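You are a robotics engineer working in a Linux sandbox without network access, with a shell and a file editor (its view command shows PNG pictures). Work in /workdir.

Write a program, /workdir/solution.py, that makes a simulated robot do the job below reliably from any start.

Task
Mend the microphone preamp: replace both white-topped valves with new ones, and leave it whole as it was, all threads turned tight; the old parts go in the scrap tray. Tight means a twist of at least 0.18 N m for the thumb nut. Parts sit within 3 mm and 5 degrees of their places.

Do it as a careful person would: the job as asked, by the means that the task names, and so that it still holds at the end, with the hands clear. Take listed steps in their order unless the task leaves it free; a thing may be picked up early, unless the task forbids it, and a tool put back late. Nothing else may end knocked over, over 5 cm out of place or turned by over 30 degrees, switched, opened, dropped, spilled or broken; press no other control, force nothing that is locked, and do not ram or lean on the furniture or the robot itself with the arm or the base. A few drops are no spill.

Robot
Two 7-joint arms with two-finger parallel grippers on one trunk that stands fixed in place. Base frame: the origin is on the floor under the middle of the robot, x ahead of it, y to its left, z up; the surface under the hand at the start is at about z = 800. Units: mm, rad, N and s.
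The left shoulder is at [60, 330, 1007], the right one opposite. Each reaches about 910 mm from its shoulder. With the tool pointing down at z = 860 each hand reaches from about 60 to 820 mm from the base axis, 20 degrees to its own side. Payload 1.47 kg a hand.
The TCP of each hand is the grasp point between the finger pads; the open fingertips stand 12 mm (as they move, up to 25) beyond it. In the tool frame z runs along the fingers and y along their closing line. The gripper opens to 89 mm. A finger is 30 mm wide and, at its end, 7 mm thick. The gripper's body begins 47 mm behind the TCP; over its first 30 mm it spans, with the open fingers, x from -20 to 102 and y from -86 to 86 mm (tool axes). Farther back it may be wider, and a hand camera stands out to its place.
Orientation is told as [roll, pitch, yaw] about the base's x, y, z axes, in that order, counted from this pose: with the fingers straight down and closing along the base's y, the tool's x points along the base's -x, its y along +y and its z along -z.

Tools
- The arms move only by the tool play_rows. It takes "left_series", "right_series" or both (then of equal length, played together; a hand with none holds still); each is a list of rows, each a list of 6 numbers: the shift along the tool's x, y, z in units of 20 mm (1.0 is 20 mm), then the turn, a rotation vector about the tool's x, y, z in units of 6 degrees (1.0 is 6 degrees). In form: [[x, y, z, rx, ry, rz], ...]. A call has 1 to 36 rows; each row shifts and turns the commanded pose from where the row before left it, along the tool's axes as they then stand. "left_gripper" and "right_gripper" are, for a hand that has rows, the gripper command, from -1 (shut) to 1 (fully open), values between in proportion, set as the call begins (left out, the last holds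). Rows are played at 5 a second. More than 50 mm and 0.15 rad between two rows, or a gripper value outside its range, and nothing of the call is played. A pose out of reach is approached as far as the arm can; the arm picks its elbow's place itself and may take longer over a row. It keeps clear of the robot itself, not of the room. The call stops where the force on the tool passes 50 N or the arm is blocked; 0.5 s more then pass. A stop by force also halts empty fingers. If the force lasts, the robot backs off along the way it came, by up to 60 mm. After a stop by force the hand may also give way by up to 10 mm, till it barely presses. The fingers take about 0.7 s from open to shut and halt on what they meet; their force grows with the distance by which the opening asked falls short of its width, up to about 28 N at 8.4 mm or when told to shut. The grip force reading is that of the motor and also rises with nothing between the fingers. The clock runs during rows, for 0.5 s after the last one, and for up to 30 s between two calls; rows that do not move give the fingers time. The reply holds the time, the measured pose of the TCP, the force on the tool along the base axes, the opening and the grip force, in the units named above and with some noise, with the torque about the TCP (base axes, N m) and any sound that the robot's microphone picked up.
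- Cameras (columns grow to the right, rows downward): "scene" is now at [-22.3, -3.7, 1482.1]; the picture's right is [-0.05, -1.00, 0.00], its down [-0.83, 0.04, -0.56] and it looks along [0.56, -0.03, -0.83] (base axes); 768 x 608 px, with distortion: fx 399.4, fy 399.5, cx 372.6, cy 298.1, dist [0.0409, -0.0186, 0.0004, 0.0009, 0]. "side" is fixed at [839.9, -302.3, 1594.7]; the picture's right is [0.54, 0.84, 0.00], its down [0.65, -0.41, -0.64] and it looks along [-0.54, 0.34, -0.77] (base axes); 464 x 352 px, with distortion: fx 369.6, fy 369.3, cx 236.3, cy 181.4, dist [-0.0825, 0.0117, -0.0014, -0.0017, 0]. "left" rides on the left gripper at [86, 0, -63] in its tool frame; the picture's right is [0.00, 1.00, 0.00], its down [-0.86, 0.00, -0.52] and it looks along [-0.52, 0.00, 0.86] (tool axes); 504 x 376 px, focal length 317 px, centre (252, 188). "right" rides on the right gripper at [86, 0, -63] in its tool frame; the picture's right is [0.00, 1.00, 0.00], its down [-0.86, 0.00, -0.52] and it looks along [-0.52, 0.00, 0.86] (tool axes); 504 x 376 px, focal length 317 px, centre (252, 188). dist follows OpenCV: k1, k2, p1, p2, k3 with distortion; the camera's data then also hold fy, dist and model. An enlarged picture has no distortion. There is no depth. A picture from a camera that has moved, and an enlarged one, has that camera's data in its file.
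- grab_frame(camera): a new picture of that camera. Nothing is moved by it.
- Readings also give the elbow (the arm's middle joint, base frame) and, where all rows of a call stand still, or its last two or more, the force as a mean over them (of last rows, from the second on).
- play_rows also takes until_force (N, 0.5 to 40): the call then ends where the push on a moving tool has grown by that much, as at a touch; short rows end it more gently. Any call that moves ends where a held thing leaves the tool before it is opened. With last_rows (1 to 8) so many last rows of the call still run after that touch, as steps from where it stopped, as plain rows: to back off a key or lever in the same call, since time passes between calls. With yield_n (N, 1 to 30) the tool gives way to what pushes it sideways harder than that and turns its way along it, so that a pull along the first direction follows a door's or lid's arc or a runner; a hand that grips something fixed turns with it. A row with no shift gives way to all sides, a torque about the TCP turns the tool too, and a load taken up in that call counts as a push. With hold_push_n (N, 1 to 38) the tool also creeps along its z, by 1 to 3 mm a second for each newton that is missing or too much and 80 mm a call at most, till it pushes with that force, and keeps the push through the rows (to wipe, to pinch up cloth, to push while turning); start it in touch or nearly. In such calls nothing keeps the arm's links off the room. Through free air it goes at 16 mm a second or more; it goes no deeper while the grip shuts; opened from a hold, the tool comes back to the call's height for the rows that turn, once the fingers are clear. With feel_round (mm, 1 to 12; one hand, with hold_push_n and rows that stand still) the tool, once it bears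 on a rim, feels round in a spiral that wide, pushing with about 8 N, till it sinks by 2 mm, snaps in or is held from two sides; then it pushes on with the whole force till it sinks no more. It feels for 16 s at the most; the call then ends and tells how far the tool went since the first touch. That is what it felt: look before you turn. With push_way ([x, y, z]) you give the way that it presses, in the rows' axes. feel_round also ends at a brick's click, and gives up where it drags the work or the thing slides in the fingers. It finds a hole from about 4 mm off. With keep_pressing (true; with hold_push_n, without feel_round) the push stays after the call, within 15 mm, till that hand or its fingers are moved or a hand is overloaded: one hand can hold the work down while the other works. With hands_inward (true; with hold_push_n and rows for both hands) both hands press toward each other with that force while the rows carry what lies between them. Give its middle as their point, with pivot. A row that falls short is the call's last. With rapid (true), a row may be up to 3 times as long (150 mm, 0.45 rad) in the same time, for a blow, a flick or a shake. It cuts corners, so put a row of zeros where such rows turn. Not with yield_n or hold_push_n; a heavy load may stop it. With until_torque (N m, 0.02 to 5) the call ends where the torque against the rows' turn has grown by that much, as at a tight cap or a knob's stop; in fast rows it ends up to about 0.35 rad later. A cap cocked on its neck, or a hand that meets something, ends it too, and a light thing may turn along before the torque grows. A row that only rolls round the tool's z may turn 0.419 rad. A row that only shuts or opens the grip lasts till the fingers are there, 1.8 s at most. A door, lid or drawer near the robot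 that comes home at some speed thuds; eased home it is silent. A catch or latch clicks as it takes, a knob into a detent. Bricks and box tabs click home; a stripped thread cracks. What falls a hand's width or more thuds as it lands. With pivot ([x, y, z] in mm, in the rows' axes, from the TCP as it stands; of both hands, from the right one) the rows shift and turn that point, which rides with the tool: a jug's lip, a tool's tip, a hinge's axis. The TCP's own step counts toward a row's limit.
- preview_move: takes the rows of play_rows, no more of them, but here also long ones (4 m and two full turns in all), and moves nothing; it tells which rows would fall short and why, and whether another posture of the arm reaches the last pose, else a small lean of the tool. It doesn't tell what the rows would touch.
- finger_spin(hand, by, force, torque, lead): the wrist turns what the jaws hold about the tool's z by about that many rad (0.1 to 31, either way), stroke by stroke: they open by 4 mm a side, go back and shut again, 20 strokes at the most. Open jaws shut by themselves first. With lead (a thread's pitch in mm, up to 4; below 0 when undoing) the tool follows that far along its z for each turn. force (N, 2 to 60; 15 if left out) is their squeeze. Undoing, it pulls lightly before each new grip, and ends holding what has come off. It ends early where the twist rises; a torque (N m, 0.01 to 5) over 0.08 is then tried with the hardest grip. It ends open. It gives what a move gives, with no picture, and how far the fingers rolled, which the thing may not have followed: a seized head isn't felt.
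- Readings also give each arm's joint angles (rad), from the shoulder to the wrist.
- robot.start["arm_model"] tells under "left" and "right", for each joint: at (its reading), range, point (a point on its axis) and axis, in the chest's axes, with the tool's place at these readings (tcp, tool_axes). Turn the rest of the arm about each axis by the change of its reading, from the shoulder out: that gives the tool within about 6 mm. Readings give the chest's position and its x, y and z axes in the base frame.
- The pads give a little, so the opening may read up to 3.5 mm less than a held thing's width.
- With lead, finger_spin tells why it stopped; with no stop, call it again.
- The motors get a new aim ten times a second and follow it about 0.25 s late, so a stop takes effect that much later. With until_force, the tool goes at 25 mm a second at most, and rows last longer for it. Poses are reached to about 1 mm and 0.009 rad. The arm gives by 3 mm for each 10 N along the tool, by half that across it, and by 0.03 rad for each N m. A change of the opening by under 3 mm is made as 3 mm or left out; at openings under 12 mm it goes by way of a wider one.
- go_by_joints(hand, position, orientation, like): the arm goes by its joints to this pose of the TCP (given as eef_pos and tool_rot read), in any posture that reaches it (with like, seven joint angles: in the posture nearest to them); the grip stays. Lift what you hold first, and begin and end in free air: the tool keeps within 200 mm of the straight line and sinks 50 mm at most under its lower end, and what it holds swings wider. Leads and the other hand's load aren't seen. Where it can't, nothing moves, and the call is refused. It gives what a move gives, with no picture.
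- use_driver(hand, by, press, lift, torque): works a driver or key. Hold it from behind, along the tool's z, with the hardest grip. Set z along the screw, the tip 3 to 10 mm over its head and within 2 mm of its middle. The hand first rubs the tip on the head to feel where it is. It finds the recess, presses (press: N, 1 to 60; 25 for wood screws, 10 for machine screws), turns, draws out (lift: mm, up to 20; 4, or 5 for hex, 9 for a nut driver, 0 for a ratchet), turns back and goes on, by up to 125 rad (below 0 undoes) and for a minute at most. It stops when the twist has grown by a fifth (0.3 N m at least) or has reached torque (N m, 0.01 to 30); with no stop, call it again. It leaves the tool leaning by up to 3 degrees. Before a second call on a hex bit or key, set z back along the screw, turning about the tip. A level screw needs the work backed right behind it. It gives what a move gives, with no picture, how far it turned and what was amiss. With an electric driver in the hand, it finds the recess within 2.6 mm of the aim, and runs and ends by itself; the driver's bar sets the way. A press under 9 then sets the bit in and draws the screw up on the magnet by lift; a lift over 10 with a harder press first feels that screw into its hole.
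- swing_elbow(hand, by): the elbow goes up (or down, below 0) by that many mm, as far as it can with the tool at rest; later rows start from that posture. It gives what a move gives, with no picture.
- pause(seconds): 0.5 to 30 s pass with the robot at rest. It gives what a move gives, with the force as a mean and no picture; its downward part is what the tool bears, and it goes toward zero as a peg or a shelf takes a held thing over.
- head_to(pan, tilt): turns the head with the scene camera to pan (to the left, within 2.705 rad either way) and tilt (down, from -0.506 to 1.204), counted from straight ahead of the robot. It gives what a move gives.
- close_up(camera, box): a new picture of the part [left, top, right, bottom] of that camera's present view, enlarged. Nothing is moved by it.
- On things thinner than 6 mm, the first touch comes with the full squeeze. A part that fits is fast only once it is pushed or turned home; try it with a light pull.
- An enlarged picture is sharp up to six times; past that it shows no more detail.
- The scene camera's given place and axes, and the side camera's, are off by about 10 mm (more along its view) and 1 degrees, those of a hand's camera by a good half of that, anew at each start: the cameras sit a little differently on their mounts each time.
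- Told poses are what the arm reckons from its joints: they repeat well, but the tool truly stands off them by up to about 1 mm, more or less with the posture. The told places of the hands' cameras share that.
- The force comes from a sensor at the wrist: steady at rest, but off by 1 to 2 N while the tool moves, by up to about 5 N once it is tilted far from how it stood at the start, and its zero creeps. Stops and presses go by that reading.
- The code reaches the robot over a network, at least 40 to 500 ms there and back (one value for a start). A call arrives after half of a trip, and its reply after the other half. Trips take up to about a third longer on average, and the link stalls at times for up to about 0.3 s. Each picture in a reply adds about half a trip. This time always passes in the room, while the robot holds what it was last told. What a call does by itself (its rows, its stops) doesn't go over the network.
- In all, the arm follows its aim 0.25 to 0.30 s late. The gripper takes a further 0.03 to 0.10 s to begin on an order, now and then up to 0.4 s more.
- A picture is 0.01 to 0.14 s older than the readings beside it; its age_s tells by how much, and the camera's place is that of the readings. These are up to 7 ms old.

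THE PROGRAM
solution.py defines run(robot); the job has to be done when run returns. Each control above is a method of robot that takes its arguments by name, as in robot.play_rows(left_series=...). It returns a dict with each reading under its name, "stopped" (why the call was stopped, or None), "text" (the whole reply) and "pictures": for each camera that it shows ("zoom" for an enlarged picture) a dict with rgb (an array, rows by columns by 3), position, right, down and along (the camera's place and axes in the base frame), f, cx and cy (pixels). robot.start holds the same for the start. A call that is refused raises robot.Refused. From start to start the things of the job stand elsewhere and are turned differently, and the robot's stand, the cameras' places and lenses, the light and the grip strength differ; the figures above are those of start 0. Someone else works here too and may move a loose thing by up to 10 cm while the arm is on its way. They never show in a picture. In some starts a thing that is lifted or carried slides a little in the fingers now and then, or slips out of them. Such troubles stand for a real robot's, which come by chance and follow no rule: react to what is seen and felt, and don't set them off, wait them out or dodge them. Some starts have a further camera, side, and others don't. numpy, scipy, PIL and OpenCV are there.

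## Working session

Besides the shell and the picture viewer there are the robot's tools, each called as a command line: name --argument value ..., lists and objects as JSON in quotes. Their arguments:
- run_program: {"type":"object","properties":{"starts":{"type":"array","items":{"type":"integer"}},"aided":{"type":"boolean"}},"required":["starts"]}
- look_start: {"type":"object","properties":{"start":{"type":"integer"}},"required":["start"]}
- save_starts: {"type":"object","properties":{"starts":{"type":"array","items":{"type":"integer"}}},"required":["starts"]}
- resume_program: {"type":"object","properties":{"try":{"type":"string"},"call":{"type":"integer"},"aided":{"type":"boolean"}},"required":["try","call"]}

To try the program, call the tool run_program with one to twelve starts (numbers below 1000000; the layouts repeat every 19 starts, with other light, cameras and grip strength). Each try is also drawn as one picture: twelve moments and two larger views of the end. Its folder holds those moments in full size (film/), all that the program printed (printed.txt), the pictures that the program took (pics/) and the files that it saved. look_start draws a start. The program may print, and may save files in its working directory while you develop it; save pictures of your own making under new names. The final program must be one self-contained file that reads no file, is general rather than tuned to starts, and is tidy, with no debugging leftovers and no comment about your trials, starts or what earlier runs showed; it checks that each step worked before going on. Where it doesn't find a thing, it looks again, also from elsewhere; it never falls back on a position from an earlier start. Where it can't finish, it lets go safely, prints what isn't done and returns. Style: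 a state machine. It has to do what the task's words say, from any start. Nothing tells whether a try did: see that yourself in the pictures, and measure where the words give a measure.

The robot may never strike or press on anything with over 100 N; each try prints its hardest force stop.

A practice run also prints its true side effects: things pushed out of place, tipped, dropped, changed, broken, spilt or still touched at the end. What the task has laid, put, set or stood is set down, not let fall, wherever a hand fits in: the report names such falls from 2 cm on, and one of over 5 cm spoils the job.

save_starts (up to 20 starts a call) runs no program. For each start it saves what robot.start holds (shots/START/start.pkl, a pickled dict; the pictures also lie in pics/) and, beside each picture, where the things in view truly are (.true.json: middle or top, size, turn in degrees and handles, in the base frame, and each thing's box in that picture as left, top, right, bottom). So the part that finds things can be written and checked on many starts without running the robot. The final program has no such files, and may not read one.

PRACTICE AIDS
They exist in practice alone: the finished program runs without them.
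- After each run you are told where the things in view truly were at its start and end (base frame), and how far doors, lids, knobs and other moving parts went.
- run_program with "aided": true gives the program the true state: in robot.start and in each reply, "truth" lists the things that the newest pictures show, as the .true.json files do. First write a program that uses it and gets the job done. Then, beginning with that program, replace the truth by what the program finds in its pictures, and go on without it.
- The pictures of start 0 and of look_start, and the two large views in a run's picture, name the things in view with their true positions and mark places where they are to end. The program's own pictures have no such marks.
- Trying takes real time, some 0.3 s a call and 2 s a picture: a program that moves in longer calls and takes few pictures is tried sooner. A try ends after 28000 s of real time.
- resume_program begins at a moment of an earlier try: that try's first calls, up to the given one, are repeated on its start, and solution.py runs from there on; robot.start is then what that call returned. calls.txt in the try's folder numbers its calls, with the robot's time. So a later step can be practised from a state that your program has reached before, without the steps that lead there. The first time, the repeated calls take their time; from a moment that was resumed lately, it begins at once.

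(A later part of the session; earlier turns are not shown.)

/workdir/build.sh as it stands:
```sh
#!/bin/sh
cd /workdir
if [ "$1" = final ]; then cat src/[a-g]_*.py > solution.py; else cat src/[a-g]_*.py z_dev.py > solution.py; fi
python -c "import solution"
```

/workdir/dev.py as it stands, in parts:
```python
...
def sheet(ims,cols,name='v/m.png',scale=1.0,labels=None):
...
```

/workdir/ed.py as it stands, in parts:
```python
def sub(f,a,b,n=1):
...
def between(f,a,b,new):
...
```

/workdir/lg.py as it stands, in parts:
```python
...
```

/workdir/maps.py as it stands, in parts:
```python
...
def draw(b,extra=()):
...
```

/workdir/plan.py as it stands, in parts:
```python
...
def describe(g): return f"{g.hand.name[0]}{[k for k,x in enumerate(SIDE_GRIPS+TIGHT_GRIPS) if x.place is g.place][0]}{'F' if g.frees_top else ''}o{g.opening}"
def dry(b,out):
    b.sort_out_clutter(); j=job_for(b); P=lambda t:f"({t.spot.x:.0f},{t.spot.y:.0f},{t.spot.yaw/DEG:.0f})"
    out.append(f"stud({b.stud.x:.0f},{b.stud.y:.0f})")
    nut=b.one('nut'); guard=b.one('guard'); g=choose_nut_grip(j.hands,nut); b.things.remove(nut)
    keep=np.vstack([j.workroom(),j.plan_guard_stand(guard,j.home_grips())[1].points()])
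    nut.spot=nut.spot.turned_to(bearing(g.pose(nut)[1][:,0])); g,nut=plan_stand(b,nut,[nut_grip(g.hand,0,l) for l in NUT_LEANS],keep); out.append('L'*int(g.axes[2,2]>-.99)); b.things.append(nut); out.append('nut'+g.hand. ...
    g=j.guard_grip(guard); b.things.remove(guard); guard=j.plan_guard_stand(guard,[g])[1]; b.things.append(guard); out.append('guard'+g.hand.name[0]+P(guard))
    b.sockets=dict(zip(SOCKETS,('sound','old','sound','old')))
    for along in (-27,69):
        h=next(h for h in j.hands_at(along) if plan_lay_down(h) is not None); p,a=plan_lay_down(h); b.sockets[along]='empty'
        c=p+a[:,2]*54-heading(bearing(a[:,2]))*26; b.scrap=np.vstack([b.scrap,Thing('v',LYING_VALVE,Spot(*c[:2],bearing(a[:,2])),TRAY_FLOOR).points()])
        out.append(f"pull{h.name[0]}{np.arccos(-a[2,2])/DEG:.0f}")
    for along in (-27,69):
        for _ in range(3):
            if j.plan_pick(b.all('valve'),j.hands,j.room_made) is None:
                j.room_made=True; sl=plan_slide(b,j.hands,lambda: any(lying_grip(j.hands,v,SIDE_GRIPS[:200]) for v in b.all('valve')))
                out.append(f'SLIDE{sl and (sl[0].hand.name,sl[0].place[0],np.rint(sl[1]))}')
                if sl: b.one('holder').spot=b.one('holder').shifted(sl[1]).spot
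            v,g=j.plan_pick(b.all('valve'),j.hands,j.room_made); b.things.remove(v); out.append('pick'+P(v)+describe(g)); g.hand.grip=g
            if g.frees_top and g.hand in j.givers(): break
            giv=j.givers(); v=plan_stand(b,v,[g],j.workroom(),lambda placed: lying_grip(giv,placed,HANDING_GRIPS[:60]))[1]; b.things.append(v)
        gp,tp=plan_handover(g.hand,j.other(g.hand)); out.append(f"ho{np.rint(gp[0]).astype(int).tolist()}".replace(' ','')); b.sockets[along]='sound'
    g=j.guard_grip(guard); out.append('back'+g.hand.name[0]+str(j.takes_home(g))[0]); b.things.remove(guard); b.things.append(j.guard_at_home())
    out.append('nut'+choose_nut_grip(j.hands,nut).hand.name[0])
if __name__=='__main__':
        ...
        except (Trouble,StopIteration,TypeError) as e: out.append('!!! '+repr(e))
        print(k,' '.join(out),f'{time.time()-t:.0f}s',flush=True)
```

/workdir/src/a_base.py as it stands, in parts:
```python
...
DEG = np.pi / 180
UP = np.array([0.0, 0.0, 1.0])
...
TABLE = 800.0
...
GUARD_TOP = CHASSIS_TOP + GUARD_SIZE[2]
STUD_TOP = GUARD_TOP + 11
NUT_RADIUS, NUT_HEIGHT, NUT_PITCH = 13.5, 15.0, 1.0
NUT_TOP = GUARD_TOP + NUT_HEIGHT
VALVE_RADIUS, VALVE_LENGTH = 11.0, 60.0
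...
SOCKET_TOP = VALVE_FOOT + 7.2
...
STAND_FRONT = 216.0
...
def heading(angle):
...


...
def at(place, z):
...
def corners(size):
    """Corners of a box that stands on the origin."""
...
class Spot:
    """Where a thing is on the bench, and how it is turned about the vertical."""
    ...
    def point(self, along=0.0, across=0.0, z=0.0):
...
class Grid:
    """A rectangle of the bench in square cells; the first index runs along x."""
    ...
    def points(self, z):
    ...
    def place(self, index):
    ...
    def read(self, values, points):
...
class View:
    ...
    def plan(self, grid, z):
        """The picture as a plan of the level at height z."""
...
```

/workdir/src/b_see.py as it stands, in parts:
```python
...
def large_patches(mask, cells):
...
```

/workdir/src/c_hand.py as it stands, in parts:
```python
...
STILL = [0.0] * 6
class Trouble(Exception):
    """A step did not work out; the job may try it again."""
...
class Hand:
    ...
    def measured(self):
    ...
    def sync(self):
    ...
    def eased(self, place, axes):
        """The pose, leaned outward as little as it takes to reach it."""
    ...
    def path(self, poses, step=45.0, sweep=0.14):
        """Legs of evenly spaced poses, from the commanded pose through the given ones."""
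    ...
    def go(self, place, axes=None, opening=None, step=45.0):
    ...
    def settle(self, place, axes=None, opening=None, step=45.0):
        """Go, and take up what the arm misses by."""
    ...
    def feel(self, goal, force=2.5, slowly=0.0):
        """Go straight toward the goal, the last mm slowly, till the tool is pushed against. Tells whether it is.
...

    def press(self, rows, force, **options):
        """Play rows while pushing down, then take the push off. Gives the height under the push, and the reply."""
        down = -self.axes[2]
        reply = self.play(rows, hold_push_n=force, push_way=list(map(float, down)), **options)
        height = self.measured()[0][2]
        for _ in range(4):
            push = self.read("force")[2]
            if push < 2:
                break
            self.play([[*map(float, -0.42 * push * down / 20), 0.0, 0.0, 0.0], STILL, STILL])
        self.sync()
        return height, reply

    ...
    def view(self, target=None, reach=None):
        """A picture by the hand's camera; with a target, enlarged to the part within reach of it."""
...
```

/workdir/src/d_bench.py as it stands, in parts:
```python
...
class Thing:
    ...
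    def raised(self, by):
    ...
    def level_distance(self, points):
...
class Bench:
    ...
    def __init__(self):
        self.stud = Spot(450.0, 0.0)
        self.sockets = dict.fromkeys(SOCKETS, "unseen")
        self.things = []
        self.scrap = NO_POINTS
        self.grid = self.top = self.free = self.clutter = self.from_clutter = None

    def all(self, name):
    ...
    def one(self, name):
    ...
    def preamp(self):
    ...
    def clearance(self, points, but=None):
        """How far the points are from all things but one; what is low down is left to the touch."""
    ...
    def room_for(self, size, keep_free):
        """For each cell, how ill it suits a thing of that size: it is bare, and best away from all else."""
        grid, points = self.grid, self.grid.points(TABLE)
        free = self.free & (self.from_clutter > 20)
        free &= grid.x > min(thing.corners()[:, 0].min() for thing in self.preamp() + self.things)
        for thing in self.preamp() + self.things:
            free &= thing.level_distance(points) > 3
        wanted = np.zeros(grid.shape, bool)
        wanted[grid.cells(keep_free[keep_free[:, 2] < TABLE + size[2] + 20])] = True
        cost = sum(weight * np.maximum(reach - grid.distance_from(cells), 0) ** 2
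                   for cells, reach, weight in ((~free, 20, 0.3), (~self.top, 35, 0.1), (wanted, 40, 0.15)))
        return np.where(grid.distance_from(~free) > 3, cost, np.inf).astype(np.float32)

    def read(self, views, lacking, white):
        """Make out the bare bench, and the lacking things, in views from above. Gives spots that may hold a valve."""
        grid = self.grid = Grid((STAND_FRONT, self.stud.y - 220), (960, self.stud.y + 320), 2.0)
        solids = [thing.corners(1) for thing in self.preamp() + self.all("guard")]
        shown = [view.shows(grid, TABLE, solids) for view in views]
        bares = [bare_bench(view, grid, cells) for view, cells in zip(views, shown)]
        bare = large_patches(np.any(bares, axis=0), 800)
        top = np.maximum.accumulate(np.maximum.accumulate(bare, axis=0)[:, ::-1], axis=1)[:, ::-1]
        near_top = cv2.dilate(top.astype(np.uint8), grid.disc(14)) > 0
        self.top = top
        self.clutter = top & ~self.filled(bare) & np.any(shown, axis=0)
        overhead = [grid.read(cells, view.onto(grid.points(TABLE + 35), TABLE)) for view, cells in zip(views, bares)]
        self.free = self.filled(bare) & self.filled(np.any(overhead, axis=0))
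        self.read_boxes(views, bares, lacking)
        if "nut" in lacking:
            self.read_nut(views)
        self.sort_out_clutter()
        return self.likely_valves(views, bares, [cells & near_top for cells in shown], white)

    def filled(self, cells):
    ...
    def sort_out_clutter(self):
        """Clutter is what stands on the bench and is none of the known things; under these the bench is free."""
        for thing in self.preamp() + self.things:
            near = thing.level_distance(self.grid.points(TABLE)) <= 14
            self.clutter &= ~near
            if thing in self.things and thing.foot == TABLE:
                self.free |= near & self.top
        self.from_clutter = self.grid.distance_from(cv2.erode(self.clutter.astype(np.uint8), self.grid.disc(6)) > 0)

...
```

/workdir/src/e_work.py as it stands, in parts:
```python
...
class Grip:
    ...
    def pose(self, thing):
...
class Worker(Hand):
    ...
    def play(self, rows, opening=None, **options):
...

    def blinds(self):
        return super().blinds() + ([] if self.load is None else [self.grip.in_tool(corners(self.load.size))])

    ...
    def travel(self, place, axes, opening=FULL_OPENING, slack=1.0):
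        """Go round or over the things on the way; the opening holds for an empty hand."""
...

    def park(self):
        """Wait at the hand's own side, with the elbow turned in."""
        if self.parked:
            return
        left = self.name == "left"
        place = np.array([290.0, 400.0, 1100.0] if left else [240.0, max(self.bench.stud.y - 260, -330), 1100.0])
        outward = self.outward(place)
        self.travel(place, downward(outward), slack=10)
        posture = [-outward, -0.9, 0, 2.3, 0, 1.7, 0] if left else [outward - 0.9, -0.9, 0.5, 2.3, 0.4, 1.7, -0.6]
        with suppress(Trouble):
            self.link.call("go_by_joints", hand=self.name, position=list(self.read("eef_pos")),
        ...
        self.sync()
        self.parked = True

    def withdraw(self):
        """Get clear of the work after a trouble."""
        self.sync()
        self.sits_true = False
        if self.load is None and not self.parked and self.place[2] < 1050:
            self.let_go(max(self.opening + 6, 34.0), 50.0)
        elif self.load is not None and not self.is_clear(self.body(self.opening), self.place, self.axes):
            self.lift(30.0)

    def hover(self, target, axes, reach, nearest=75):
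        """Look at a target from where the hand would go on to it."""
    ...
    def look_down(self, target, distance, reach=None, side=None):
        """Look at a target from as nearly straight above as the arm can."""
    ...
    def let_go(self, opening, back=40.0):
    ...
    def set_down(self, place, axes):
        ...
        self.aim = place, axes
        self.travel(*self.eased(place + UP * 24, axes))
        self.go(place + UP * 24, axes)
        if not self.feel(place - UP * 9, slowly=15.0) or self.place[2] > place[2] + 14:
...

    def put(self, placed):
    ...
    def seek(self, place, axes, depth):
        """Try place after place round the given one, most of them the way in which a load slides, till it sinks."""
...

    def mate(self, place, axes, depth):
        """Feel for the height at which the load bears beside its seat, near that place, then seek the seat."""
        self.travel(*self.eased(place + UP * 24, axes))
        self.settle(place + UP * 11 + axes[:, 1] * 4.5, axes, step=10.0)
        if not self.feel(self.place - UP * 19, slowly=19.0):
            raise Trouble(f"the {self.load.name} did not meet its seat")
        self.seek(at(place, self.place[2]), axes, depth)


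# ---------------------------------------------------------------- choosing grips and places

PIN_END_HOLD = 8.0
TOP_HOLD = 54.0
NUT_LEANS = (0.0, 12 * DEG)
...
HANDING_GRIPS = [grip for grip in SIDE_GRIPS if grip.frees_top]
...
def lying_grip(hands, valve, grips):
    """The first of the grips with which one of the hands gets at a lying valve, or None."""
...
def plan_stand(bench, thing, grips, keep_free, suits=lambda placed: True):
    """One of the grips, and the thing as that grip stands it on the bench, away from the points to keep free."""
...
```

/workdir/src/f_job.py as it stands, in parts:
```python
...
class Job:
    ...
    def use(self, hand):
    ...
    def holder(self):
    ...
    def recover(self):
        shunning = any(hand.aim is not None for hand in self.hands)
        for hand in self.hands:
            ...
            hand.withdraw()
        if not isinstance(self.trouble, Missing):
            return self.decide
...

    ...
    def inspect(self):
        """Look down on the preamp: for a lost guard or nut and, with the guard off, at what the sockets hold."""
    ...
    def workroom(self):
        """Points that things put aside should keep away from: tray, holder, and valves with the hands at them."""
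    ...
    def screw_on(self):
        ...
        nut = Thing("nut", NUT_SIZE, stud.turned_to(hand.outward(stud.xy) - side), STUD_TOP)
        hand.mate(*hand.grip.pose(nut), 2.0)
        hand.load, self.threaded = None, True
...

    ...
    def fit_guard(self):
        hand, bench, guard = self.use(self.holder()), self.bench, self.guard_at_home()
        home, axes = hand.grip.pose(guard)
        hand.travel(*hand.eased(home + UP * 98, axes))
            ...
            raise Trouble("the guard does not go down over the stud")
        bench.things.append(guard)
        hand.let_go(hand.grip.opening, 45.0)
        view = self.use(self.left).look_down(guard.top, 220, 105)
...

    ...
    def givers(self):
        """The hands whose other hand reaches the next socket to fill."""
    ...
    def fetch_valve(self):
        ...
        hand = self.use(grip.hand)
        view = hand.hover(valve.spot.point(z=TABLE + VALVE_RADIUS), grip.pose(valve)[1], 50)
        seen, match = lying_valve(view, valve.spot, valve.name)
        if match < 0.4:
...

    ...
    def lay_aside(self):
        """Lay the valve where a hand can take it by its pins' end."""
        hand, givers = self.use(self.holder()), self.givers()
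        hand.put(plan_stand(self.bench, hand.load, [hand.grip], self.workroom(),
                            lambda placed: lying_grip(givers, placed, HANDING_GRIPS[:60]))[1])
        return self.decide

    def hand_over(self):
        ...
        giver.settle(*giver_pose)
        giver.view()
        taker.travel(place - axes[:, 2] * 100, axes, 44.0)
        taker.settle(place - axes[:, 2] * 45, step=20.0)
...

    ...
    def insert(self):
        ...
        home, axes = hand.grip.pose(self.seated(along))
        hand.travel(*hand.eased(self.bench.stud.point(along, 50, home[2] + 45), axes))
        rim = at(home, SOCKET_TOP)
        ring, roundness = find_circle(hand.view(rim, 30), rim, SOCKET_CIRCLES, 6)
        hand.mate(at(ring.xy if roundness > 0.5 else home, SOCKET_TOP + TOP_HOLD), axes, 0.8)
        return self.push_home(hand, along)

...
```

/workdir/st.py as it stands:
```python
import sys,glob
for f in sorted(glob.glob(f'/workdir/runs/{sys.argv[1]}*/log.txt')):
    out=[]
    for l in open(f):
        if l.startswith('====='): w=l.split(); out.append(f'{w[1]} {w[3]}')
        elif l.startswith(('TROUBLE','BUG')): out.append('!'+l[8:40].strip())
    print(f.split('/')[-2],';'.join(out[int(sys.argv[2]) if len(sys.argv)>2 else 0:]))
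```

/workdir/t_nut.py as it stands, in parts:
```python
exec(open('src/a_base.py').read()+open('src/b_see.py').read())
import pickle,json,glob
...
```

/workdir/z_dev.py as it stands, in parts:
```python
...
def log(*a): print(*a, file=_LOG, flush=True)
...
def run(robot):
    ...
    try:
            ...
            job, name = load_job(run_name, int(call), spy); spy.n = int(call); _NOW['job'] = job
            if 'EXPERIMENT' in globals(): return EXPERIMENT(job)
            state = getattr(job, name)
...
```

```bash
cd /workdir; python - <<'E'
import glob,re
for f in sorted(glob.glob('runs/02[0-2]*/log.txt')):
    L=[l for l in open(f) if 'silverval' in l and l.count(',88')>=4]
    if L: print(f.split('/')[1],[x for x in re.findall(r'silverval\S*',L[-1])], re.findall(r'micro\S*',L[-1]))
E
python lg.py 022_start53 insert 75 0 | cut -c1-130
```

```text
021_start52 ['silverval[426,23,884]y180.0t0', 'silverval[480,23,884]y180.0t0', 'silverval[522,23,884]y17.0t0'] ['microppre[453,-1,869]y180.0t0']
022_start53 ['silverval[382,-36,884]y164.0t2', 'silverval[437,-38,884]y178.0t0', 'silverval[479,-39,884]y-167.0t0', 'silverval[341,-35,884]y178.0t0'] ['microppre[409,-62,869]y178.0t0']
022_start54 ['silverval[538,-94,884]y-179.0t0', 'silverval[592,-94,884]y-180.0t0', 'silverval[634,-94,884]y-165.0t0', 'silverval[496,-94,884]y-180.0t0'] ['microppre[565,-119,869]y-180.0t0']
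022_start55 ['silverval[374,13,884]y180.0t0', 'silverval[428,11,884]y178.0t0', 'silverval[469,10,884]y180.0t0'] ['microppre[400,-12,869]y178.0t0']
022_start56 ['silverval[497,-104,884]y-176.0t0', 'silverval[551,-100,884]y-176.0t0', 'silverval[593,-96,884]y-158.0t0', 'silverval[456,-107,884]y-176.0t0'] ['microppre[526,-126,869]y-176.0t0']
022_start57 ['silverval[360,-44,884]y-180.0t1', 'silverval[414,-44,884]y-180.0t0', 'silverval[456,-44,884]y169.0t0'] ['microppre[387,-68,869]y-180.0t0']
022_start58 ['silverval[488,-94,884]y-165.0t0', 'silverval[542,-94,884]y180.0t0', 'silverval[584,-94,884]y180.0t0', 'silverval[446,-94,884]y180.0t0'] ['microppre[515,-119,869]y180.0t0']
022_start59 ['silverval[393,47,811]y135.0t90', 'silverval[564,-5,884]y178.0t0', 'silverval[332,44,811]y-172.0t90', 'silverval[468,-1,884]y178.0t0'] ['microppre[536,-29,869]y178.0t0']
022_start60 ['silverval[460,-45,884]y-173.0t1', 'silverval[514,-39,884]y-173.0t0', 'silverval[556,-34,884]y172.0t0', 'silverval[419,-50,884]y-173.0t0'] ['microppre[490,-66,869]y-173.0t0']
===== insert call 315 sese
316 l gripp=1.0 [471.0,189.9,1013.6] w 89.0 F [0.5,-0.1,-0.2] 
317 l gripp=1.0 [398.9,275.4,1047.6] w 89.0 F [0.2,0.1,0.3] 
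318 l gripp=1.0 [326.1,358.6,1082.3] w 89.0 F [0.5,0.2,-0.1] 
319 l gripp=1.0 [290.4,400.6,1099.3] w 89.0 F [0.2,0.0,0.2] 
320 741s go_by_ l [290.7,400.9,1100.2] w 89.0 F [0.3,0.3,0.2] 
321 r [478.6,36.6,956.7] w 20.8 F [0.2,0.0,0.2] 
 HELD upright valve [ 0.1 0.6 25.4] tilt 27 lean 27 yaw -11 c [478.0,48.0,934.0]
323 r [419.1,22.0,954.6] w 20.8 F [-0.3,-0.1,0.2] 
 HELD upright valve [ 0.1 0.3 24.9] tilt 10 lean 10 yaw -15 c [419.0,26.0,930.0]
325 r [386.4,13.8,953.0] w 20.8 F [0.0,0.1,0.2] 
 HELD upright valve [ 0.6 -0.2 25. ] tilt 0 lean 0 yaw -15 c [387.0,14.0,928.0]
327 r #48
328 r [383.9,-35.8,938.7] w 20.8 F [-0.2,0.0,0.1] 
 HELD upright valve [ 1.1 0.2 26.7] tilt 0 lean 0 yaw -15 c [385.0,-36.0,912.0]
330 r [383.9,-40.6,926.7] w 20.8 F [-0.2,0.0,0.1] 
 HELD upright valve [ 0.1 -0.6 26.7] tilt 0 lean 0 yaw -15 c [384.0,-40.0,900.0]
332 r [383.9,-40.6,925.4] w 20.8 F [-0.1,0.2,0.1] 
 HELD upright valve [ 0.1 -0.6 27.4] tilt 0 lean 0 yaw -15 c [384.0,-40.0,898.0]
334 r force=2.5 [384.3,-39.4,918.4] w 20.8 F [-0.4,0.6,0.9] TOUCH
 HELD upright valve [ 0.7 -0.4 27.4] tilt 0 lean 0 yaw -15 c [385.0,-39.0,891.0]
336 r force=2.5 [384.4,-39.8,918.7] w 20.8 F [-0.6,0.8,0.8] TOUCH
 HELD upright valve [ 0.6 -0.8 26.7] tilt 0 lean 0 yaw -15 c [385.0,-39.0,892.0]
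338 r [384.5,-40.0,920.8] w 20.8 F [-0.1,0.0,0.0] 
 HELD upright valve [ 0.5 -0. 26.8] tilt 0 lean 0 yaw -15 c [385.0,-40.0,894.0]
340 r [383.7,-35.9,920.5] w 20.8 F [-0.1,0.0,0.0] 
 HELD upright valve [ 0.3 0.1 26.5] tilt 0 lean 0 yaw -15 c [384.0,-36.0,894.0]
342 r [384.6,-35.8,921.7] w 20.8 F [-0.1,0.1,0.0] 
 HELD upright valve [ 0.4 0.2 26.7] tilt 0 lean 0 yaw -15 c [385.0,-36.0,895.0]
344 r force=2.5 [384.8,-35.6,918.1] w 20.8 F [-0.1,0.0,0.6] TOUCH
 HELD upright valve [ 0.2 -0.6 27.1] tilt 0 lean 0 yaw -15 c [385.0,-35.0,891.0]
346 r force=2.5 [384.7,-36.5,918.2] w 20.8 F [-0.1,-0.3,1.2] TOUCH
 HELD upright valve [ 0.3 -0.5 27.2] tilt 0 lean 0 yaw -15 c [385.0,-36.0,891.0]
348 r n=4 way=[-0.0,-0.0,1.0] [384.4,-36.4,917.7] w 20.8 F [-1.4,-1.7,5.7] 
 HELD upright valve [ 0.6 -0.5 26.7] tilt 0 lean 0 yaw -15 c [385.0,-36.0,891.0]
350 r [384.3,-36.4,918.7] w 20.8 F [-0.2,0.0,0.5] 
 HELD upright valve [ 0.7 -0.5 26.7] tilt 0 lean 0 yaw -15 c [385.0,-36.0,892.0]
352 r n=18 way=[0.0019999986666669333,-0.0019999946666709335,0.9999960000053335] n=1 [385.0,-35.5,917.8] w 20.8 F [-0.9,0.3,16.8] 
 HELD upright valve [ 0.9 0.4 26.8] tilt 0 lean 0 yaw -15 c [386.0,-36.0,891.0]
354 r [382.7,-36.8,916.9] w 20.8 F [0.6,-0.1,3.5] 
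 HELD upright valve [ 0.4 -0.1 26.9] tilt 1 lean 1 yaw -16 c [383.0,-37.0,890.0]
356 r [382.7,-36.7,917.2] w 20.8 F [-0.1,0.1,1.4] 
 HELD upright valve [ 0.5 -0. 27.2] tilt 1 lean 1 yaw -15 c [383.0,-37.0,890.0]
358 r n=36 way=[0.0069999428334733904,-0.011999418010330012,0.9999035027280091] n=1 [382.6,-36.7,910.0] w 20.8 F [-1.6,-1.2,36.7] 
 HELD upright valve [ 0.3 -0.8 26. ] tilt 0 lean 0 yaw -16 c [383.0,-36.0,884.0]
360 r [381.8,-36.6,910.3] w 20.8 F [9.8,4.3,3.3] 
 HELD upright valve [-0.1 -0.7 26.3] tilt 1 lean 1 yaw -15 c [382.0,-36.0,884.0]
362 r [381.0,-36.6,910.7] w 20.8 F [9.8,4.3,1.7] 
 HELD upright valve [ 0.7 -0.7 26.7] tilt 3 lean 1 yaw -14 c [382.0,-36.0,884.0]
364 r gripp=-0.19 [381.0,-36.6,910.7] w 35.5 F [-0.2,-0.1,0.3] 
365 r [376.9,-37.8,952.4] w 35.5 F [-0.2,0.0,0.1] 
===== fetch_valve call 365 snse
366 r gripp=1.0 [291.3,-200.0,1046.8] w 88.3 F [-0.5,0.2,-0.2] 
367 r gripp=1.0 [240.6,-297.4,1103.1] w 88.3 F [-0.1,0.0,0.3] 
368 808s go_by_ r [240.7,-297.4,1103.1] w 88.3 F [0.0,0.1,0.0] 
369 l gripp=0.57 [349.7,320.2,1052.8] w 70.1 F [0.6,0.7,0.0] 
370 l gripp=0.57 [437.5,199.4,983.6] w 70.1 F [0.3,0.1,0.3] 
371 l gripp=0.57 [525.6,79.1,912.8] w 70.1 F [0.1,0.1,0.0] 
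372 l gripp=0.57 [570.3,18.7,878.9] w 70.1 F [0.2,0.1,0.1] 
373 l #49
TROUBLE the valve is not where it was
===== recover call 373 snse
374 l gripp=0.71 [570.2,18.8,879.0] w 76.2 F [0.3,0.2,0.2] 
375 l [563.3,-13.9,917.4] w 76.2 F [0.2,0.4,-0.2] 
===== inspect call 375 snse
376 l gripp=1.0 [498.1,-10.5,962.5] w 89.0 F [-0.1,0.5,0.3] 
377 l gripp=1.0 [422.1,-8.3,1018.3] w 89.0 F [0.4,0.3,0.4] 
378 l gripp=1.0 [382.9,-6.7,1045.4] w 89.0 F [0.4,0.2,0.1] 
379 l #50
===== survey call 379 ssse
380 l gripp=1.0 [301.1,7.6,1049.0] w 89.0 F [0.6,0.5,0.0] 
381 l gripp=1.0 [259.6,14.7,1051.5] w 89.0 F [0.4,0.1,0.1] 
382 l #51
383 l gripp=1.0 [345.7,14.1,1050.3] w 89.0 F [0.6,0.3,0.1] 
384 l gripp=1.0 [389.2,13.9,1051.3] w 89.0 F [0.3,0.4,0.1] 
```

```bash
cd /workdir; python - <<'E'
import glob,re
for f in sorted(glob.glob('runs/02[0-2]*/log.txt')):
    L=[l for l in open(f) if 'HELD' not in l]
    for i,l in enumerate(L):
        if ' n=18 ' in l:
            out=[]
            for m in L[i:i+9]:
                if 'gripp=' in m: break
                p=re.search(r'(n=\d+ )?.*\[([^]]*)\] w \S+ F \[([^]]*)\]',m); n=re.search(r' n=(\d+) ',m)
                out.append((('P'+n.group(1)) if n else '')+' z'+p.group(2).split(',')[2].strip()+' F'+p.group(3).replace(' ','')+(' SNAP' if 'snap' in m else ''))
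            print(f.split('/')[1][-2:],'|'.join(out))
E
```

```text
52 P18 z909.0 F-0.6,-0.2,17.5 SNAP| z909.1 F4.5,2.3,4.0| z909.1 F6.1,3.4,0.4
52 P18 z906.9 F-1.0,0.1,17.4 SNAP| z906.9 F4.7,2.3,5.6| z906.9 F6.5,2.8,0.9
53 P18 z917.8 F-0.9,0.3,16.8| z916.9 F0.6,-0.1,3.5| z917.2 F-0.1,0.1,1.4|P36 z910.0 F-1.6,-1.2,36.7 SNAP| z910.3 F9.8,4.3,3.3| z910.7 F9.8,4.3,1.7
53 P18 z906.6 F0.2,-0.5,16.8 SNAP| z906.6 F3.6,-4.5,5.0| z906.7 F4.1,-4.4,2.1| z906.7 F5.0,-4.6,0.3
54 P18 z909.5 F-0.5,1.4,17.4 SNAP| z909.6 F4.5,2.0,4.8| z909.6 F6.1,2.2,1.1
54 P18 z905.4 F-3.1,0.4,19.0 SNAP| z905.4 F2.4,0.8,7.3| z905.4 F3.5,-0.2,3.1| z905.4 F4.5,0.0,0.5
55 P18 z906.1 F-2.0,-1.2,18.4 SNAP| z906.2 F4.4,3.2,0.3
55 P18 z906.5 F-0.5,-0.5,17.3 SNAP| z906.5 F5.2,2.4,4.5| z906.5 F6.9,3.3,0.6
56 P18 z909.7 F-1.4,0.3,18.4 SNAP| z909.8 F6.0,1.1,3.0| z909.8 F6.8,1.7,0.9
56 P18 z909.3 F-2.5,-0.2,18.4 SNAP| z909.3 F3.3,0.3,5.6| z909.3 F4.9,0.5,2.3| z909.3 F5.7,0.5,1.2
57 P18 z906.7 F-2.5,-1.2,18.7 SNAP| z906.7 F4.2,1.5,1.1
57 P18 z907.5 F0.1,0.3,16.0 SNAP| z907.5 F5.0,2.0,4.7| z907.6 F6.6,2.7,0.6
58 P18 z907.9 F-0.2,0.8,16.1 SNAP| z908.0 F5.1,0.9,4.3| z908.0 F7.0,1.2,0.2
58 P18 z906.3 F1.2,1.0,16.7 SNAP| z906.3 F6.2,1.7,5.4| z906.3 F7.4,1.8,2.1| z906.3 F8.1,1.7,0.5
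60 P18 z907.7 F0.5,1.6,17.0 SNAP| z907.7 F6.7,3.8,2.1| z907.7 F6.8,3.7,2.2| z907.8 F6.8,2.4,0.0
60 P18 z912.2 F-0.2,0.6,17.2 SNAP| z912.2 F5.9,1.9,4.8| z912.2 F6.9,2.3,3.0| z912.2 F7.5,2.6,-0.1
```

```bash
cd /workdir; cat ed.py; cp -r src old/src_022; python - <<'E'
import sys; sys.path.insert(0,'/workdir')
from ed import *
import inspect
print(inspect.signature(sub),inspect.signature(between))
E
```

```text
def sub(f,a,b,n=1):
    f='/workdir/'+f; s=open(f).read(); assert s.count(a)>=1,(f,a); open(f,'w').write(s.replace(a,b,n))
def between(f,a,b,new):
    f='/workdir/'+f; s=open(f).read(); i=s.index(a); j=s.index(b,i); open(f,'w').write(s[:i]+new+s[j:])
(f, a, b, n=1) (f, a, b, new)
```

```bash
cd /workdir; python - <<'E'
import sys; sys.path.insert(0,'/workdir')
from ed import *
between('src/c_hand.py','    def press(self, rows','    def blinds(self)','''    def press(self, rows, force, **options):
        """Play rows while pushing down, then ease off. Gives the height under the push, and the reply."""
        down = list(map(float, -self.axes[2]))
        reply = self.play(rows, hold_push_n=force, push_way=down, **options)
        height = self.measured()[0][2]
        self.play([STILL] * 8, hold_push_n=2, push_way=down, yield_n=1)
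        self.sync()
        return height, reply

''')
between('src/e_work.py','    def mate(self','# ---------------------------------------------------------------- choosing','''    def mate(self, place, axes, depth):
        """From above, feel for the height at which the load bears beside its seat, then seek the seat.

        The place is where it should bear. Gives the height at which it did."""
        self.settle(place + UP * 11 + axes[:, 1] * 4.5, axes, step=10.0)
        if not self.feel(self.place - UP * 19, slowly=19.0):
            raise Trouble(f"the {self.load.name} did not meet its seat")
        height = self.place[2]
        self.seek(at(place, height), axes, depth)
        return height


''')
sub('src/e_work.py','''    def park(self):''','''    def travel_over(self, place, axes, by=24.0):
        self.travel(*self.eased(place + UP * by, axes))

    def park(self):''')
sub('src/e_work.py','''        self.travel(*self.eased(place + UP * 24, axes))
        self.go(place + UP * 24, axes)''','''        self.travel_over(place, axes)
        self.go(place + UP * 24, axes)''')
sub('src/f_job.py','''        hand.mate(*hand.grip.pose(nut), 2.0)''','''        hand.travel_over(*hand.grip.pose(nut))
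        hand.mate(*hand.grip.pose(nut), 2.0)''')
sub('src/f_job.py','''        hand.travel(*hand.eased(self.bench.stud.point(along, 50, home[2] + 45), axes))
''','''        hand.travel_over(self.bench.stud.point(along, 50, home[2]), axes, 45.0)
''')
sub('src/f_job.py','''        hand.mate(at(ring.xy if roundness > 0.5 else home, SOCKET_TOP + TOP_HOLD), axes, 0.8)
''','''        place = at(ring.xy if roundness > 0.5 else home, SOCKET_TOP + TOP_HOLD)
        hand.travel_over(place, axes)
        hand.mate(place, axes, 0.8)
''')
between('src/f_job.py','        home, axes = hand.grip.pose(guard)','        bench.things.append(guard)\n        hand.let_go(hand.grip.opening, 45.0)','''        perched, axes = hand.grip.pose(guard.raised(GUARD_PERCH))
        hand.travel_over(perched, axes, 85.0)
        hand.go(perched + UP * 57, axes)
        if hand.feel(perched + UP * 20, 4.0):
            raise Trouble("the guard does not go over the valves")
        height = hand.mate(perched, axes, 2.0)
        if height - hand.press([STILL] * 10, 5, yield_n=1)[0] < 0.7 * GUARD_PERCH:
            raise Trouble("the guard does not go down over the stud")
''')
sub('src/a_base.py','STUD_TOP = GUARD_TOP + 11\n','STUD_TOP = GUARD_TOP + 11\nGUARD_PERCH = 13.5\n')
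sub('src/f_job.py','''        view = hand.hover(valve.spot.point(z=TABLE + VALVE_RADIUS), grip.pose(valve)[1], 50)
''','''        view = hand.look_down(valve.spot.point(z=TABLE + VALVE_RADIUS), 280, 50)
''')
sub('src/f_job.py','        giver.view()\n','')
between('src/f_job.py','        shunning = any(','        if not isinstance(self.trouble','''        if all(hand.aim is None for hand in self.hands):
            for hand in self.hands:
                hand.shunned.clear()
        for hand in self.hands:
            hand.withdraw()
''')
sub('src/e_work.py','''        """Get clear of the work after a trouble."""
        self.sync()
        self.sits_true = False
''','''        """Get clear of the work after a trouble."""
        self.sync()
        if self.aim is not None:
            self.shunned.append(self.aim)
        self.aim, self.sits_true = None, False
''')
# cumulative map
sub('src/d_bench.py','''        self.grid = self.top = self.free = self.clutter = self.from_clutter = None
''','''        self.front = np.inf
        self.bare = self.free = False
        self.grid = self.top = self.clutter = self.from_clutter = None
''')
sub('src/d_bench.py','''        free = self.free & (self.from_clutter > 20)
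        free &= grid.x > min(thing.corners()[:, 0].min() for thing in self.preamp() + self.things)
''','''        free = self.free & (self.from_clutter > 20) & (grid.x > self.front)
''')
sub('src/d_bench.py','''        grid = self.grid = Grid((STAND_FRONT''','''        grid = self.grid = self.grid or Grid((STAND_FRONT''')
sub('src/d_bench.py','''        bare = large_patches(np.any(bares, axis=0), 800)
''','''        bare = self.bare = self.bare | large_patches(np.any(bares, axis=0), 800)
''')
sub('src/d_bench.py','''        self.free = self.filled(bare) &''','''        self.free |= self.filled(bare) &''')
sub('src/d_bench.py','''            self.clutter &= ~near
''','''            self.clutter &= ~near
            self.front = min(self.front, thing.corners()[:, 0].min())
''')
sub('src/f_job.py','''        hand, givers = self.use(self.holder()), self.givers()
        hand.put(plan_stand(self.bench, hand.load, [hand.grip], self.workroom(),
                            lambda placed: lying_grip(givers, placed, HANDING_GRIPS[:60]))[1])
''','''        hand, givers = self.use(self.holder()), self.givers()
        grips = HANDING_GRIPS if self.setbacks["lay_aside"] else HANDING_GRIPS[:60]
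        hand.put(plan_stand(self.bench, hand.load, [hand.grip], self.workroom(),
                            lambda placed: lying_grip(givers, placed, grips))[1])
''')
E
cat mkb.py; grep -n "hover" src/*.py
```

```text
from dev import *
def blinds(v):
    A=np.stack([-(v['down']*0.8557+v['along']*0.5175),v['right'],-0.5175*v['down']+0.8557*v['along']],1); p=v['position']-A@CAMERA
    return [(finger_points(89,sd)[:-9,None]+corners(np.full(3,8.))-4*UP).reshape(-1,3)@A.T+p for sd in(-1,1)]
class R: start=pickle.load(open('/workdir/shots/19/start.pkl','rb'))
def make(stud,S,near):
    j=Job(R()); b=j.bench; b.stud=stud; b.things=[j.guard_at_home(), b.on_preamp("nut", NUT_SIZE, foot=GUARD_TOP)]
    spots=b.read(S,['holder','tray'],False)
    for c in near:
        k=int(np.argmin([np.linalg.norm(s.xy-c[:2]) for s in spots])); b.things.append(Thing('valve',LYING_VALVE,spots[k]))
    b.sort_out_clutter(); return j
if __name__=='__main__':
  B={}
  for n,d in surveys():
    n=int(n.split('start')[1]); m,xy=d['cal']['left']; T=list(d['truth'].values())
    W={k:View(p,m,blinds(p)) for k,p in d['views']}; S=[W[k] for k in W if k[0]=='s']
    stud=find_guard_turn(W['left6'],Spot(*xy))[0]
    B[n%19]=make(stud,S,[np.array(t['centre']) for t in T if 'topped valve' in t['name'] and t.get('tilt',0)>45]).bench
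  for r in sorted(glob.glob('runs/018*')):
    n=int(r.split('start')[1]); vs=views(r[5:]); S=[d for d in vs if d['state']=='survey']
    T={tuple(t['centre']) for d in S for t in d['truth'] if 'topped valve' in t['name'] and t.get('tilt',0)>45}
    B[n%19]=make(Spot(*S[0]['stud']),[V(d) for d in S if d['target'] is None][:5],[np.array(t) for t in T]).bench
  for k in sorted(B): print(k,[t.name[0] for t in B[k].things],end='; ')
  pickle.dump(B,open('benches.pkl','wb'))
src/e_work.py:118:    def hover(self, target, axes, reach, nearest=75):
src/f_job.py:260:        spot = find_nut(hand.hover(nut.top, grip.pose(nut)[1], 35), nut.spot.xy, 20, nut.foot)
src/f_job.py:330:            view = hand.hover(guard.top, grip.pose(guard)[1], 105, 110)
```

```bash
cd /workdir; python - <<'E'
import sys; sys.path.insert(0,'/workdir')
from ed import *
sub('mkb.py',"for r in sorted(glob.glob('runs/018*')):","for r in sorted(glob.glob('runs/018*'))+['runs/022_start53']:")
sub('mkb.py',"S=[d for d in vs if d['state']=='survey']","S=[d for d in vs if d['state']=='survey'][:7]")
E
./build.sh; echo "022_start53 315" > resume.txt; (python mkb.py; python plan.py) 2>&1 | cut -c1-330
```

```text
0 ['g', 'n', 't', 'h', 'v', 'v']; 1 ['g', 'n', 't', 'h', 'v', 'v']; 2 ['g', 'n', 't', 'h', 'v', 'v']; 3 ['g', 'n', 't', 'h', 'v', 'v']; 4 ['g', 'n', 't', 'h', 'v', 'v']; 5 ['g', 'n', 't', 'h', 'v', 'v']; 6 ['g', 'n', 't', 'h', 'v', 'v']; 7 ['g', 'n', 't', 'h', 'v', 'v']; 8 ['g', 'n', 't', 'h', 'v', 'v']; 9 ['g', 'n', 't', 'h', '
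1 stud(517,-94)  nutl(688,62,-90) guardr(728,-74,60) pulll45 pulll45 SLIDE('left', np.float64(30.0), array([ 0., 24.,  0.])) pick(568,-21,-19)l16Fo29 ho[500,-7,956] pick(671,-6,-91)l35o34 pick(656,-26,-180)l10Fo34 ho[400,-48,938] backrT nutl 16s
2 stud(536,-4)  nutl(360,-48,-60) guardl(696,72,-75) pulll45 pulll45 pick(329,39,168)l354Fo32 ho[500,84,961] pick(392,48,134)r134o32 pick(368,8,150)r10Fo34 ho[450,69,918] backlT nutl 10s
3 stud(489,-43)  nutl(672,17,-90) guardl(680,89,0) pulll45 pulll45 pick(332,-33,83)l633Fo32 ho[589,3,942] pick(284,-90,52)l20Fo34 ho[589,1,940] backlT nutl 5s
4 stud(409,-35)  nutl(624,-15,-60) guardr(752,-71,0) pulll38 pulll38 pick(595,46,-133)l0Fo34 ho[470,53,956] pick(554,-58,-146)l6Fo34 ho[470,55,954] backrT nutl 2s
5 stud(374,61)  nutl(624,137,-30) guardl(664,65,15) pulll38 pullr30 pick(433,214,-38)l11Fo34 ho[520,153,898] pick(543,151,-111)l0Fo34 ho[520,148,896] backlT nutl 2s
6 stud(414,-144)  nutl(496,-52,-60) guardr(632,-4,0) pulll45 pulll30 pick(685,-159,-107)r168Fo32 ho[520,-115,938] pick(460,29,41)l0Fo34 ho[420,-56,956] backlT nutl 2s
7 stud(516,-94) L nutl(728,-10,-30) guardr(856,-122,0) pulll45 pulll45 pick(691,61,27)l0Fo34 ho[500,-6,956] pick(666,-92,-101)r11Fo34 ho[600,-65,938] backrT nutl 3s
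8 stud(445,-36)  nutl(640,16,-30) guardr(672,-64,0) pulll45 pulll38 pick(558,121,-23)l11Fo34 ho[545,95,958] pick(647,92,-51)l10Fo34 ho[545,90,938] backrT nutl 2s
9 stud(515,-43)  nutl(552,57,0) guardr(752,-71,15) pulll45 pulll45 pick(681,32,164)l7Fo34 ho[500,42,958] pick(743,13,-130)l201Fo34 ho[500,49,961] backrT nutl 2s
10 stud(495,-94)  nutl(696,46,-60) guardr(656,-42,-60) pulll45 pulll45 pick(456,75,158)r785Fo29 ho[595,-64,923] pick(304,-82,73)l0Fo34 ho[495,-6,956] backrT nutl 4s
11 stud(531,15) L nutl(752,51,0) guardr(760,-21,15) pulll45 pulll45 pick(700,175,116)l3Fo34 ho[500,101,958] pick(702,96,-99)l0Fo34 ho[500,103,956] backrT nutl 2s
12 stud(416,6)  nutl(664,138,-30) guardr(720,-22,0) pulll30 pulll38 pick(593,26,-91)l28Fo29 ho[470,92,958] pick(593,92,37)l20Fo34 ho[520,51,940] backrT nutl 6s
13 stud(516,-43)  nutl(672,1,-30) guardr(752,-63,15) pulll45 pulll45 pick(698,96,106)l0Fo34 ho[500,44,956] pick(621,135,141)l901Fo29 ho[600,5,945] backrT nutl 3s
14 stud(452,22)  nutl(688,130,-30) guardr(696,-14,0) pulll45 pulll30 pick(620,105,83)l0Fo34 ho[452,110,956] SLIDE('left', np.float64(0.0), array([24.,  0.,  0.])) pick(483,100,132)r62o32 pick(616,58,90)l10Fo34 ho[552,69,938] backlT nutl 11s
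15 stud(412,-37)  nutl(568,-1,-30) guardl(720,87,0) pulll38 pulll38 pick(573,-72,38)l165Fo32 ho[520,90,938] pick(582,75,-93)l804o34 pick(584,-57,30)l10Fo34 ho[520,90,938] backlT nutl 13s
16 stud(564,-94)  nutl(592,6,0) guardr(800,-114,0) pulll45 pullr45 pick(726,88,-22)l0Fo34 ho[500,-7,956] pick(633,49,147)l164o29 pick(632,62,-180)l4Fo34 ho[500,-7,956] backrT nutl 3s
17 stud(400,13)  nutl(624,49,0) guardl(760,17,15) pulll38 pulll38 pick(614,145,128)l70Fo29 ho[470,144,958] pick(562,25,75)l10Fo34 ho[520,139,938] backlT nutl 2s
18 stud(525,-102)  nutl(368,-98,30) guardr(720,-50,75) pulll45 pullr45 pick(553,57,1)l0Fo34 ho[500,-15,956] SLIDE('left', np.float64(0.0), array([-17.,  17.,   0.])) pick(654,-5,66)l130Fo29 ho[500,-12,958] backrT nutl 8s
```

```bash
cd /workdir; python - <<'E'
import sys; sys.path.insert(0,'/workdir')
from ed import *
sub('z_dev.py',"            if 'EXPERIMENT' in globals()","            if not hasattr(job.bench, 'front'): job.bench.front = 300.0; job.bench.bare = job.bench.free.copy()\n            if 'EXPERIMENT' in globals()")
E
./build.sh
```

```text
(no output)
```

resume_program --try "022_start53" --call 315 --aided true

```text
start 53: the program ran to its end; ended at 1027 s after 191 calls; force stops 0; side effects: none; picture: runs/023_start53/film.png
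truly, at the start (base frame, mm): microphone preamp middle [409.0, -62.0, 869.0], turned 178.0 degrees; valve guard middle [410.0, -37.0, 889.0], turned 178.0 degrees; silver-topped valve middle [571.0, -72.0, 811.0], turned 37.0 degrees; silver-topped valve middle [580.0, 75.0, 811.0], turned -5.0 degrees; silver-topped valve middle [341.0, -35.0, 884.0], turned 178.0 degrees; thumb nut middle [410.0, -37.0, 934.0], turned 178.0 degrees; scrap tray top [355.0, 70.0, 803.0], turned 180.0 degrees; soldering iron middle [352.0, -302.0, 841.0], turned -90.0 degrees; circuit board middle [510.0, -220.0, 850.0], turned 180.0 degrees; soldering iron cord middle [297.0, -270.0, 809.0]; soldering iron rest middle [350.0, -300.0, 825.0], turned -90.0 degrees; circuit board holder middle [510.0, -220.0, 823.0], turned 180.0 degrees; tip temperature knob middle [352.0, -451.0, 846.0], turned to 0.0 degrees (shut 0.0, open 270.0); scrap tray middle [355.0, 70.0, 815.0], turned 180.0 degrees; solder wire reel middle [540.0, -318.0, 831.0], turned -90.0 degrees; soldering station power switch middle [420.0, -449.0, 841.0], turned to -0.0 degrees (shut 0.0, open 48.0)
truly, at the end (base frame, mm): microphone preamp middle [409.0, -62.0, 869.0], turned 178.0 degrees; valve guard middle [719.0, 62.0, 837.0], turned 180.0 degrees; silver-topped valve middle [383.0, -36.0, 884.0], turned 163.0 degrees; silver-topped valve middle [437.0, -38.0, 884.0], turned 178.0 degrees; silver-topped valve middle [479.0, -39.0, 884.0], turned -151.0 degrees; silver-topped valve middle [341.0, -35.0, 884.0], turned 178.0 degrees; thumb nut middle [584.0, 0.0, 807.0], turned -61.0 degrees; white-topped valve middle [325.0, 63.0, 814.0], turned 120.0 degrees; white-topped valve middle [378.0, 72.0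, 814.0], turned -2.0 degrees; scrap tray top [355.0, 70.0, 803.0], turned 180.0 degrees; soldering iron middle [352.0, -302.0, 841.0], turned -90.0 degrees; soldering iron cord middle [297.0, -270.0, 809.0]; soldering iron rest middle [350.0, -300.0, 825.0], turned -90.0 degrees; tip temperature knob middle [352.0, -451.0, 846.0], turned to 0.0 degrees (shut 0.0, open 270.0); soldering station power switch middle [420.0, -449.0, 841.0], turned to -0.0 degrees (shut 0.0, open 48.0); soldering station middle [380.0, -530.0, 857.0], turned 180.0 degrees
truly, parts that move: tip temperature knob turns from 0 (shut) to 270 (open) degrees: 0 at the start, 0 to 0 on the way, 0 at the end; soldering station power switch turns from 0 (shut) to 48 (open) degrees: -0 at the start, -0 to -0 on the way, -0 at the end; lead tester test button slides from 0 (shut) to 3 (open) mm: -0 at the start, -0 to -0 on the way, -0 at the end
fetch_guard: no hand gets at the guard
fetch_guard: no hand gets at the guard
fetch_guard: no hand gets at the guard
fetch_guard: no hand gets at the guard
fetch_guard: no hand gets at the guard
fetch_guard: no hand gets at the guard
fetch_guard: no hand gets at the guard
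Not done: the guard is not back on; the thumb nut is not back on and tight.
```

```bash
cd /workdir; cat > presses.py <<'E'
import glob,re,sys
for f in sorted(glob.glob(f'runs/{sys.argv[1]}*/log.txt')):
    L=[l for l in open(f) if 'HELD' not in l]
    for i,l in enumerate(L):
        if ' n=18 ' in l or ' n=5 ' in l:
            out=[]
            for m in L[i:i+9]:
                if 'gripp=' in m or not m[0].isdigit(): break
                p=re.search(r'(n=\d+ )?.*\[([^]]*)\] w \S+ F \[([^]]*)\]',m); n=re.search(r' n=(\d+) ',m)
                out.append((('P'+n.group(1)) if n else '')+' z'+p.group(2).split(',')[2].strip()+' F'+p.group(3).replace(' ','')+(' SNAP' if 'snap' in m else ''))
            print(f.split('/')[1][-2:],'|'.join(out))
E
python presses.py 023; python st.py 023; grep -o "silverval\S*" runs/023*/log.txt | tail -4
```

```text
53 P18 z911.3 F-1.8,-0.6,17.1 SNAP|P2 z911.4 F2.2,0.4,2.7
53 P18 z907.0 F-2.3,1.9,18.4 SNAP|P2 z907.0 F1.3,-2.0,1.9
023_start53 insert 315;fetch_valve 351;lay_aside 367;fetch_valve 387;hand_over 405;insert 425;inspect 496;fetch_guard 500;!no hand gets at the guard;recover 500;fetch_guard 502;!no hand gets at the guard;recover 502;fetch_guard 502;!no hand gets at the guard;recover 502;fetch_guard 502;!no hand gets at the guard;recover 502;fetch_guard 502;!no hand gets at the guard;recover 502;fetch_guard 502;!no hand gets at the guard;recover 502;fetch_guard 502;!no hand gets at the guard;give_up 502;finish 502
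silverval[383,-36,884]y163.0t0
silverval[437,-38,884]y178.0t0
silverval[479,-39,884]y-151.0t0
silverval[341,-35,884]y178.0t0
```

```bash
cd /workdir; cat > stress.py <<'E'
from plan import *
import plan
def shake(b,rng):
    for v in b.all('valve'):
        for _ in range(300):
            d=rng.uniform(20,100)*heading(rng.uniform(0,7))[:2]; w=replace(v,spot=Spot(*(v.spot.xy+d),rng.uniform(-3.14,3.14)))
            P=w.points()
            if b.grid.read(b.free,P).all() and P[:,0].min()>b.front and b.clearance(P,v)>6 and b.one('tray').level_distance(P).min()>6: v.spot=w.spot; break
B=pickle.load(open('benches.pkl','rb'))
for seed in map(int,sys.argv[1:]):
    for k in sorted(B):
        b=copy.deepcopy(B[k]); rng=np.random.default_rng(seed*100+k); out=[]; t=time.time()
        if seed%2: shake(b,rng); plan.HOOK=None
        else: plan.HOOK=lambda: shake(b,rng)
        try: dry(b,out); ok=True
        except (Trouble,StopIteration,TypeError) as e: out.append('!!! '+repr(e)); ok=False; pickle.dump(b,open(f'v/fail_{seed}_{k}.pkl','wb'))
        print(seed,k,'ok' if ok else ' '.join(out)+str([(round(v.spot.x),round(v.spot.y),round(v.spot.yaw/DEG)) for v in b.all('valve')]),f'{time.time()-t:.0f}s',sum(o.startswith('pick') for o in out),flush=True)
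E
python - <<'E'
import sys; sys.path.insert(0,'/workdir')
from ed import *
sub('plan.py',"    for along in (-27,69):\n        for _ in range(3):","    HOOK and HOOK()\n    for along in (-27,69):\n        for _ in range(3):")
sub('plan.py',"def dry(b,out):","HOOK=None\ndef dry(b,out):")
sub('plan.py',"            giv=j.givers(); v=plan_stand(b,v,[g],j.workroom(),lambda placed: lying_grip(giv,placed,HANDING_GRIPS[:60]))[1]; b.things.append(v)","""            giv=j.givers()
            try: v=plan_stand(b,v,[g],j.workroom(),lambda placed: lying_grip(giv,placed,HANDING_GRIPS[:60]))[1]
            except Trouble: out.append('WIDE'); v=plan_stand(b,v,[g],j.workroom(),lambda placed: lying_grip(giv,placed,HANDING_GRIPS))[1]
            b.things.append(v)""")
E
export OMP_NUM_THREADS=1; (timeout 570 python stress.py 1 2 5 6 > v/s1.txt 2>&1 &  timeout 570 python stress.py 3 4 7 8 > v/s2.txt 2>&1; wait); cat v/s1.txt v/s2.txt | grep -c " ok "; cat v/s1.txt v/s2.txt | grep -v " ok " | cut -c1-330; cat v/s1.txt v/s2.txt | awk '{print $NF}' | sort | uniq -c
```

```text
149
1 14 stud(452,22)  nutl(608,66,-30) guardr(696,-14,0) pulll45 pulll30 pick(632,131,-176)l4Fo34 ho[452,110,956] SLIDENone !!! TypeError('cannot unpack non-iterable NoneType object')[(469, 76, -2)] 27s 1
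2 14 stud(452,22)  nutl(688,130,-30) guardr(696,-14,0) pulll45 pulll30 pick(674,53,-102)l4Fo34 ho[452,110,956] SLIDENone !!! TypeError('cannot unpack non-iterable NoneType object')[(487, 78, 5)] 23s 1
7 14 stud(452,22)  nutl(616,66,-30) guardr(696,-14,0) pulll45 pulll30 pick(671,144,-105)l0Fo34 ho[452,110,956] SLIDENone !!! TypeError('cannot unpack non-iterable NoneType object')[(496, 83, -167)] 21s 1
      3 1
    111 2
     35 3
      3 4
```

```bash
cd /workdir; cat > t.py <<'E'
from maps import *
sheet([draw(pickle.load(open(f,'rb')))[150:] for f in sorted(glob.glob('v/fail_*_14.pkl'))],3,scale=1.5)
E
python t.py; pgrep -af stress
```

```text
(no output)
```

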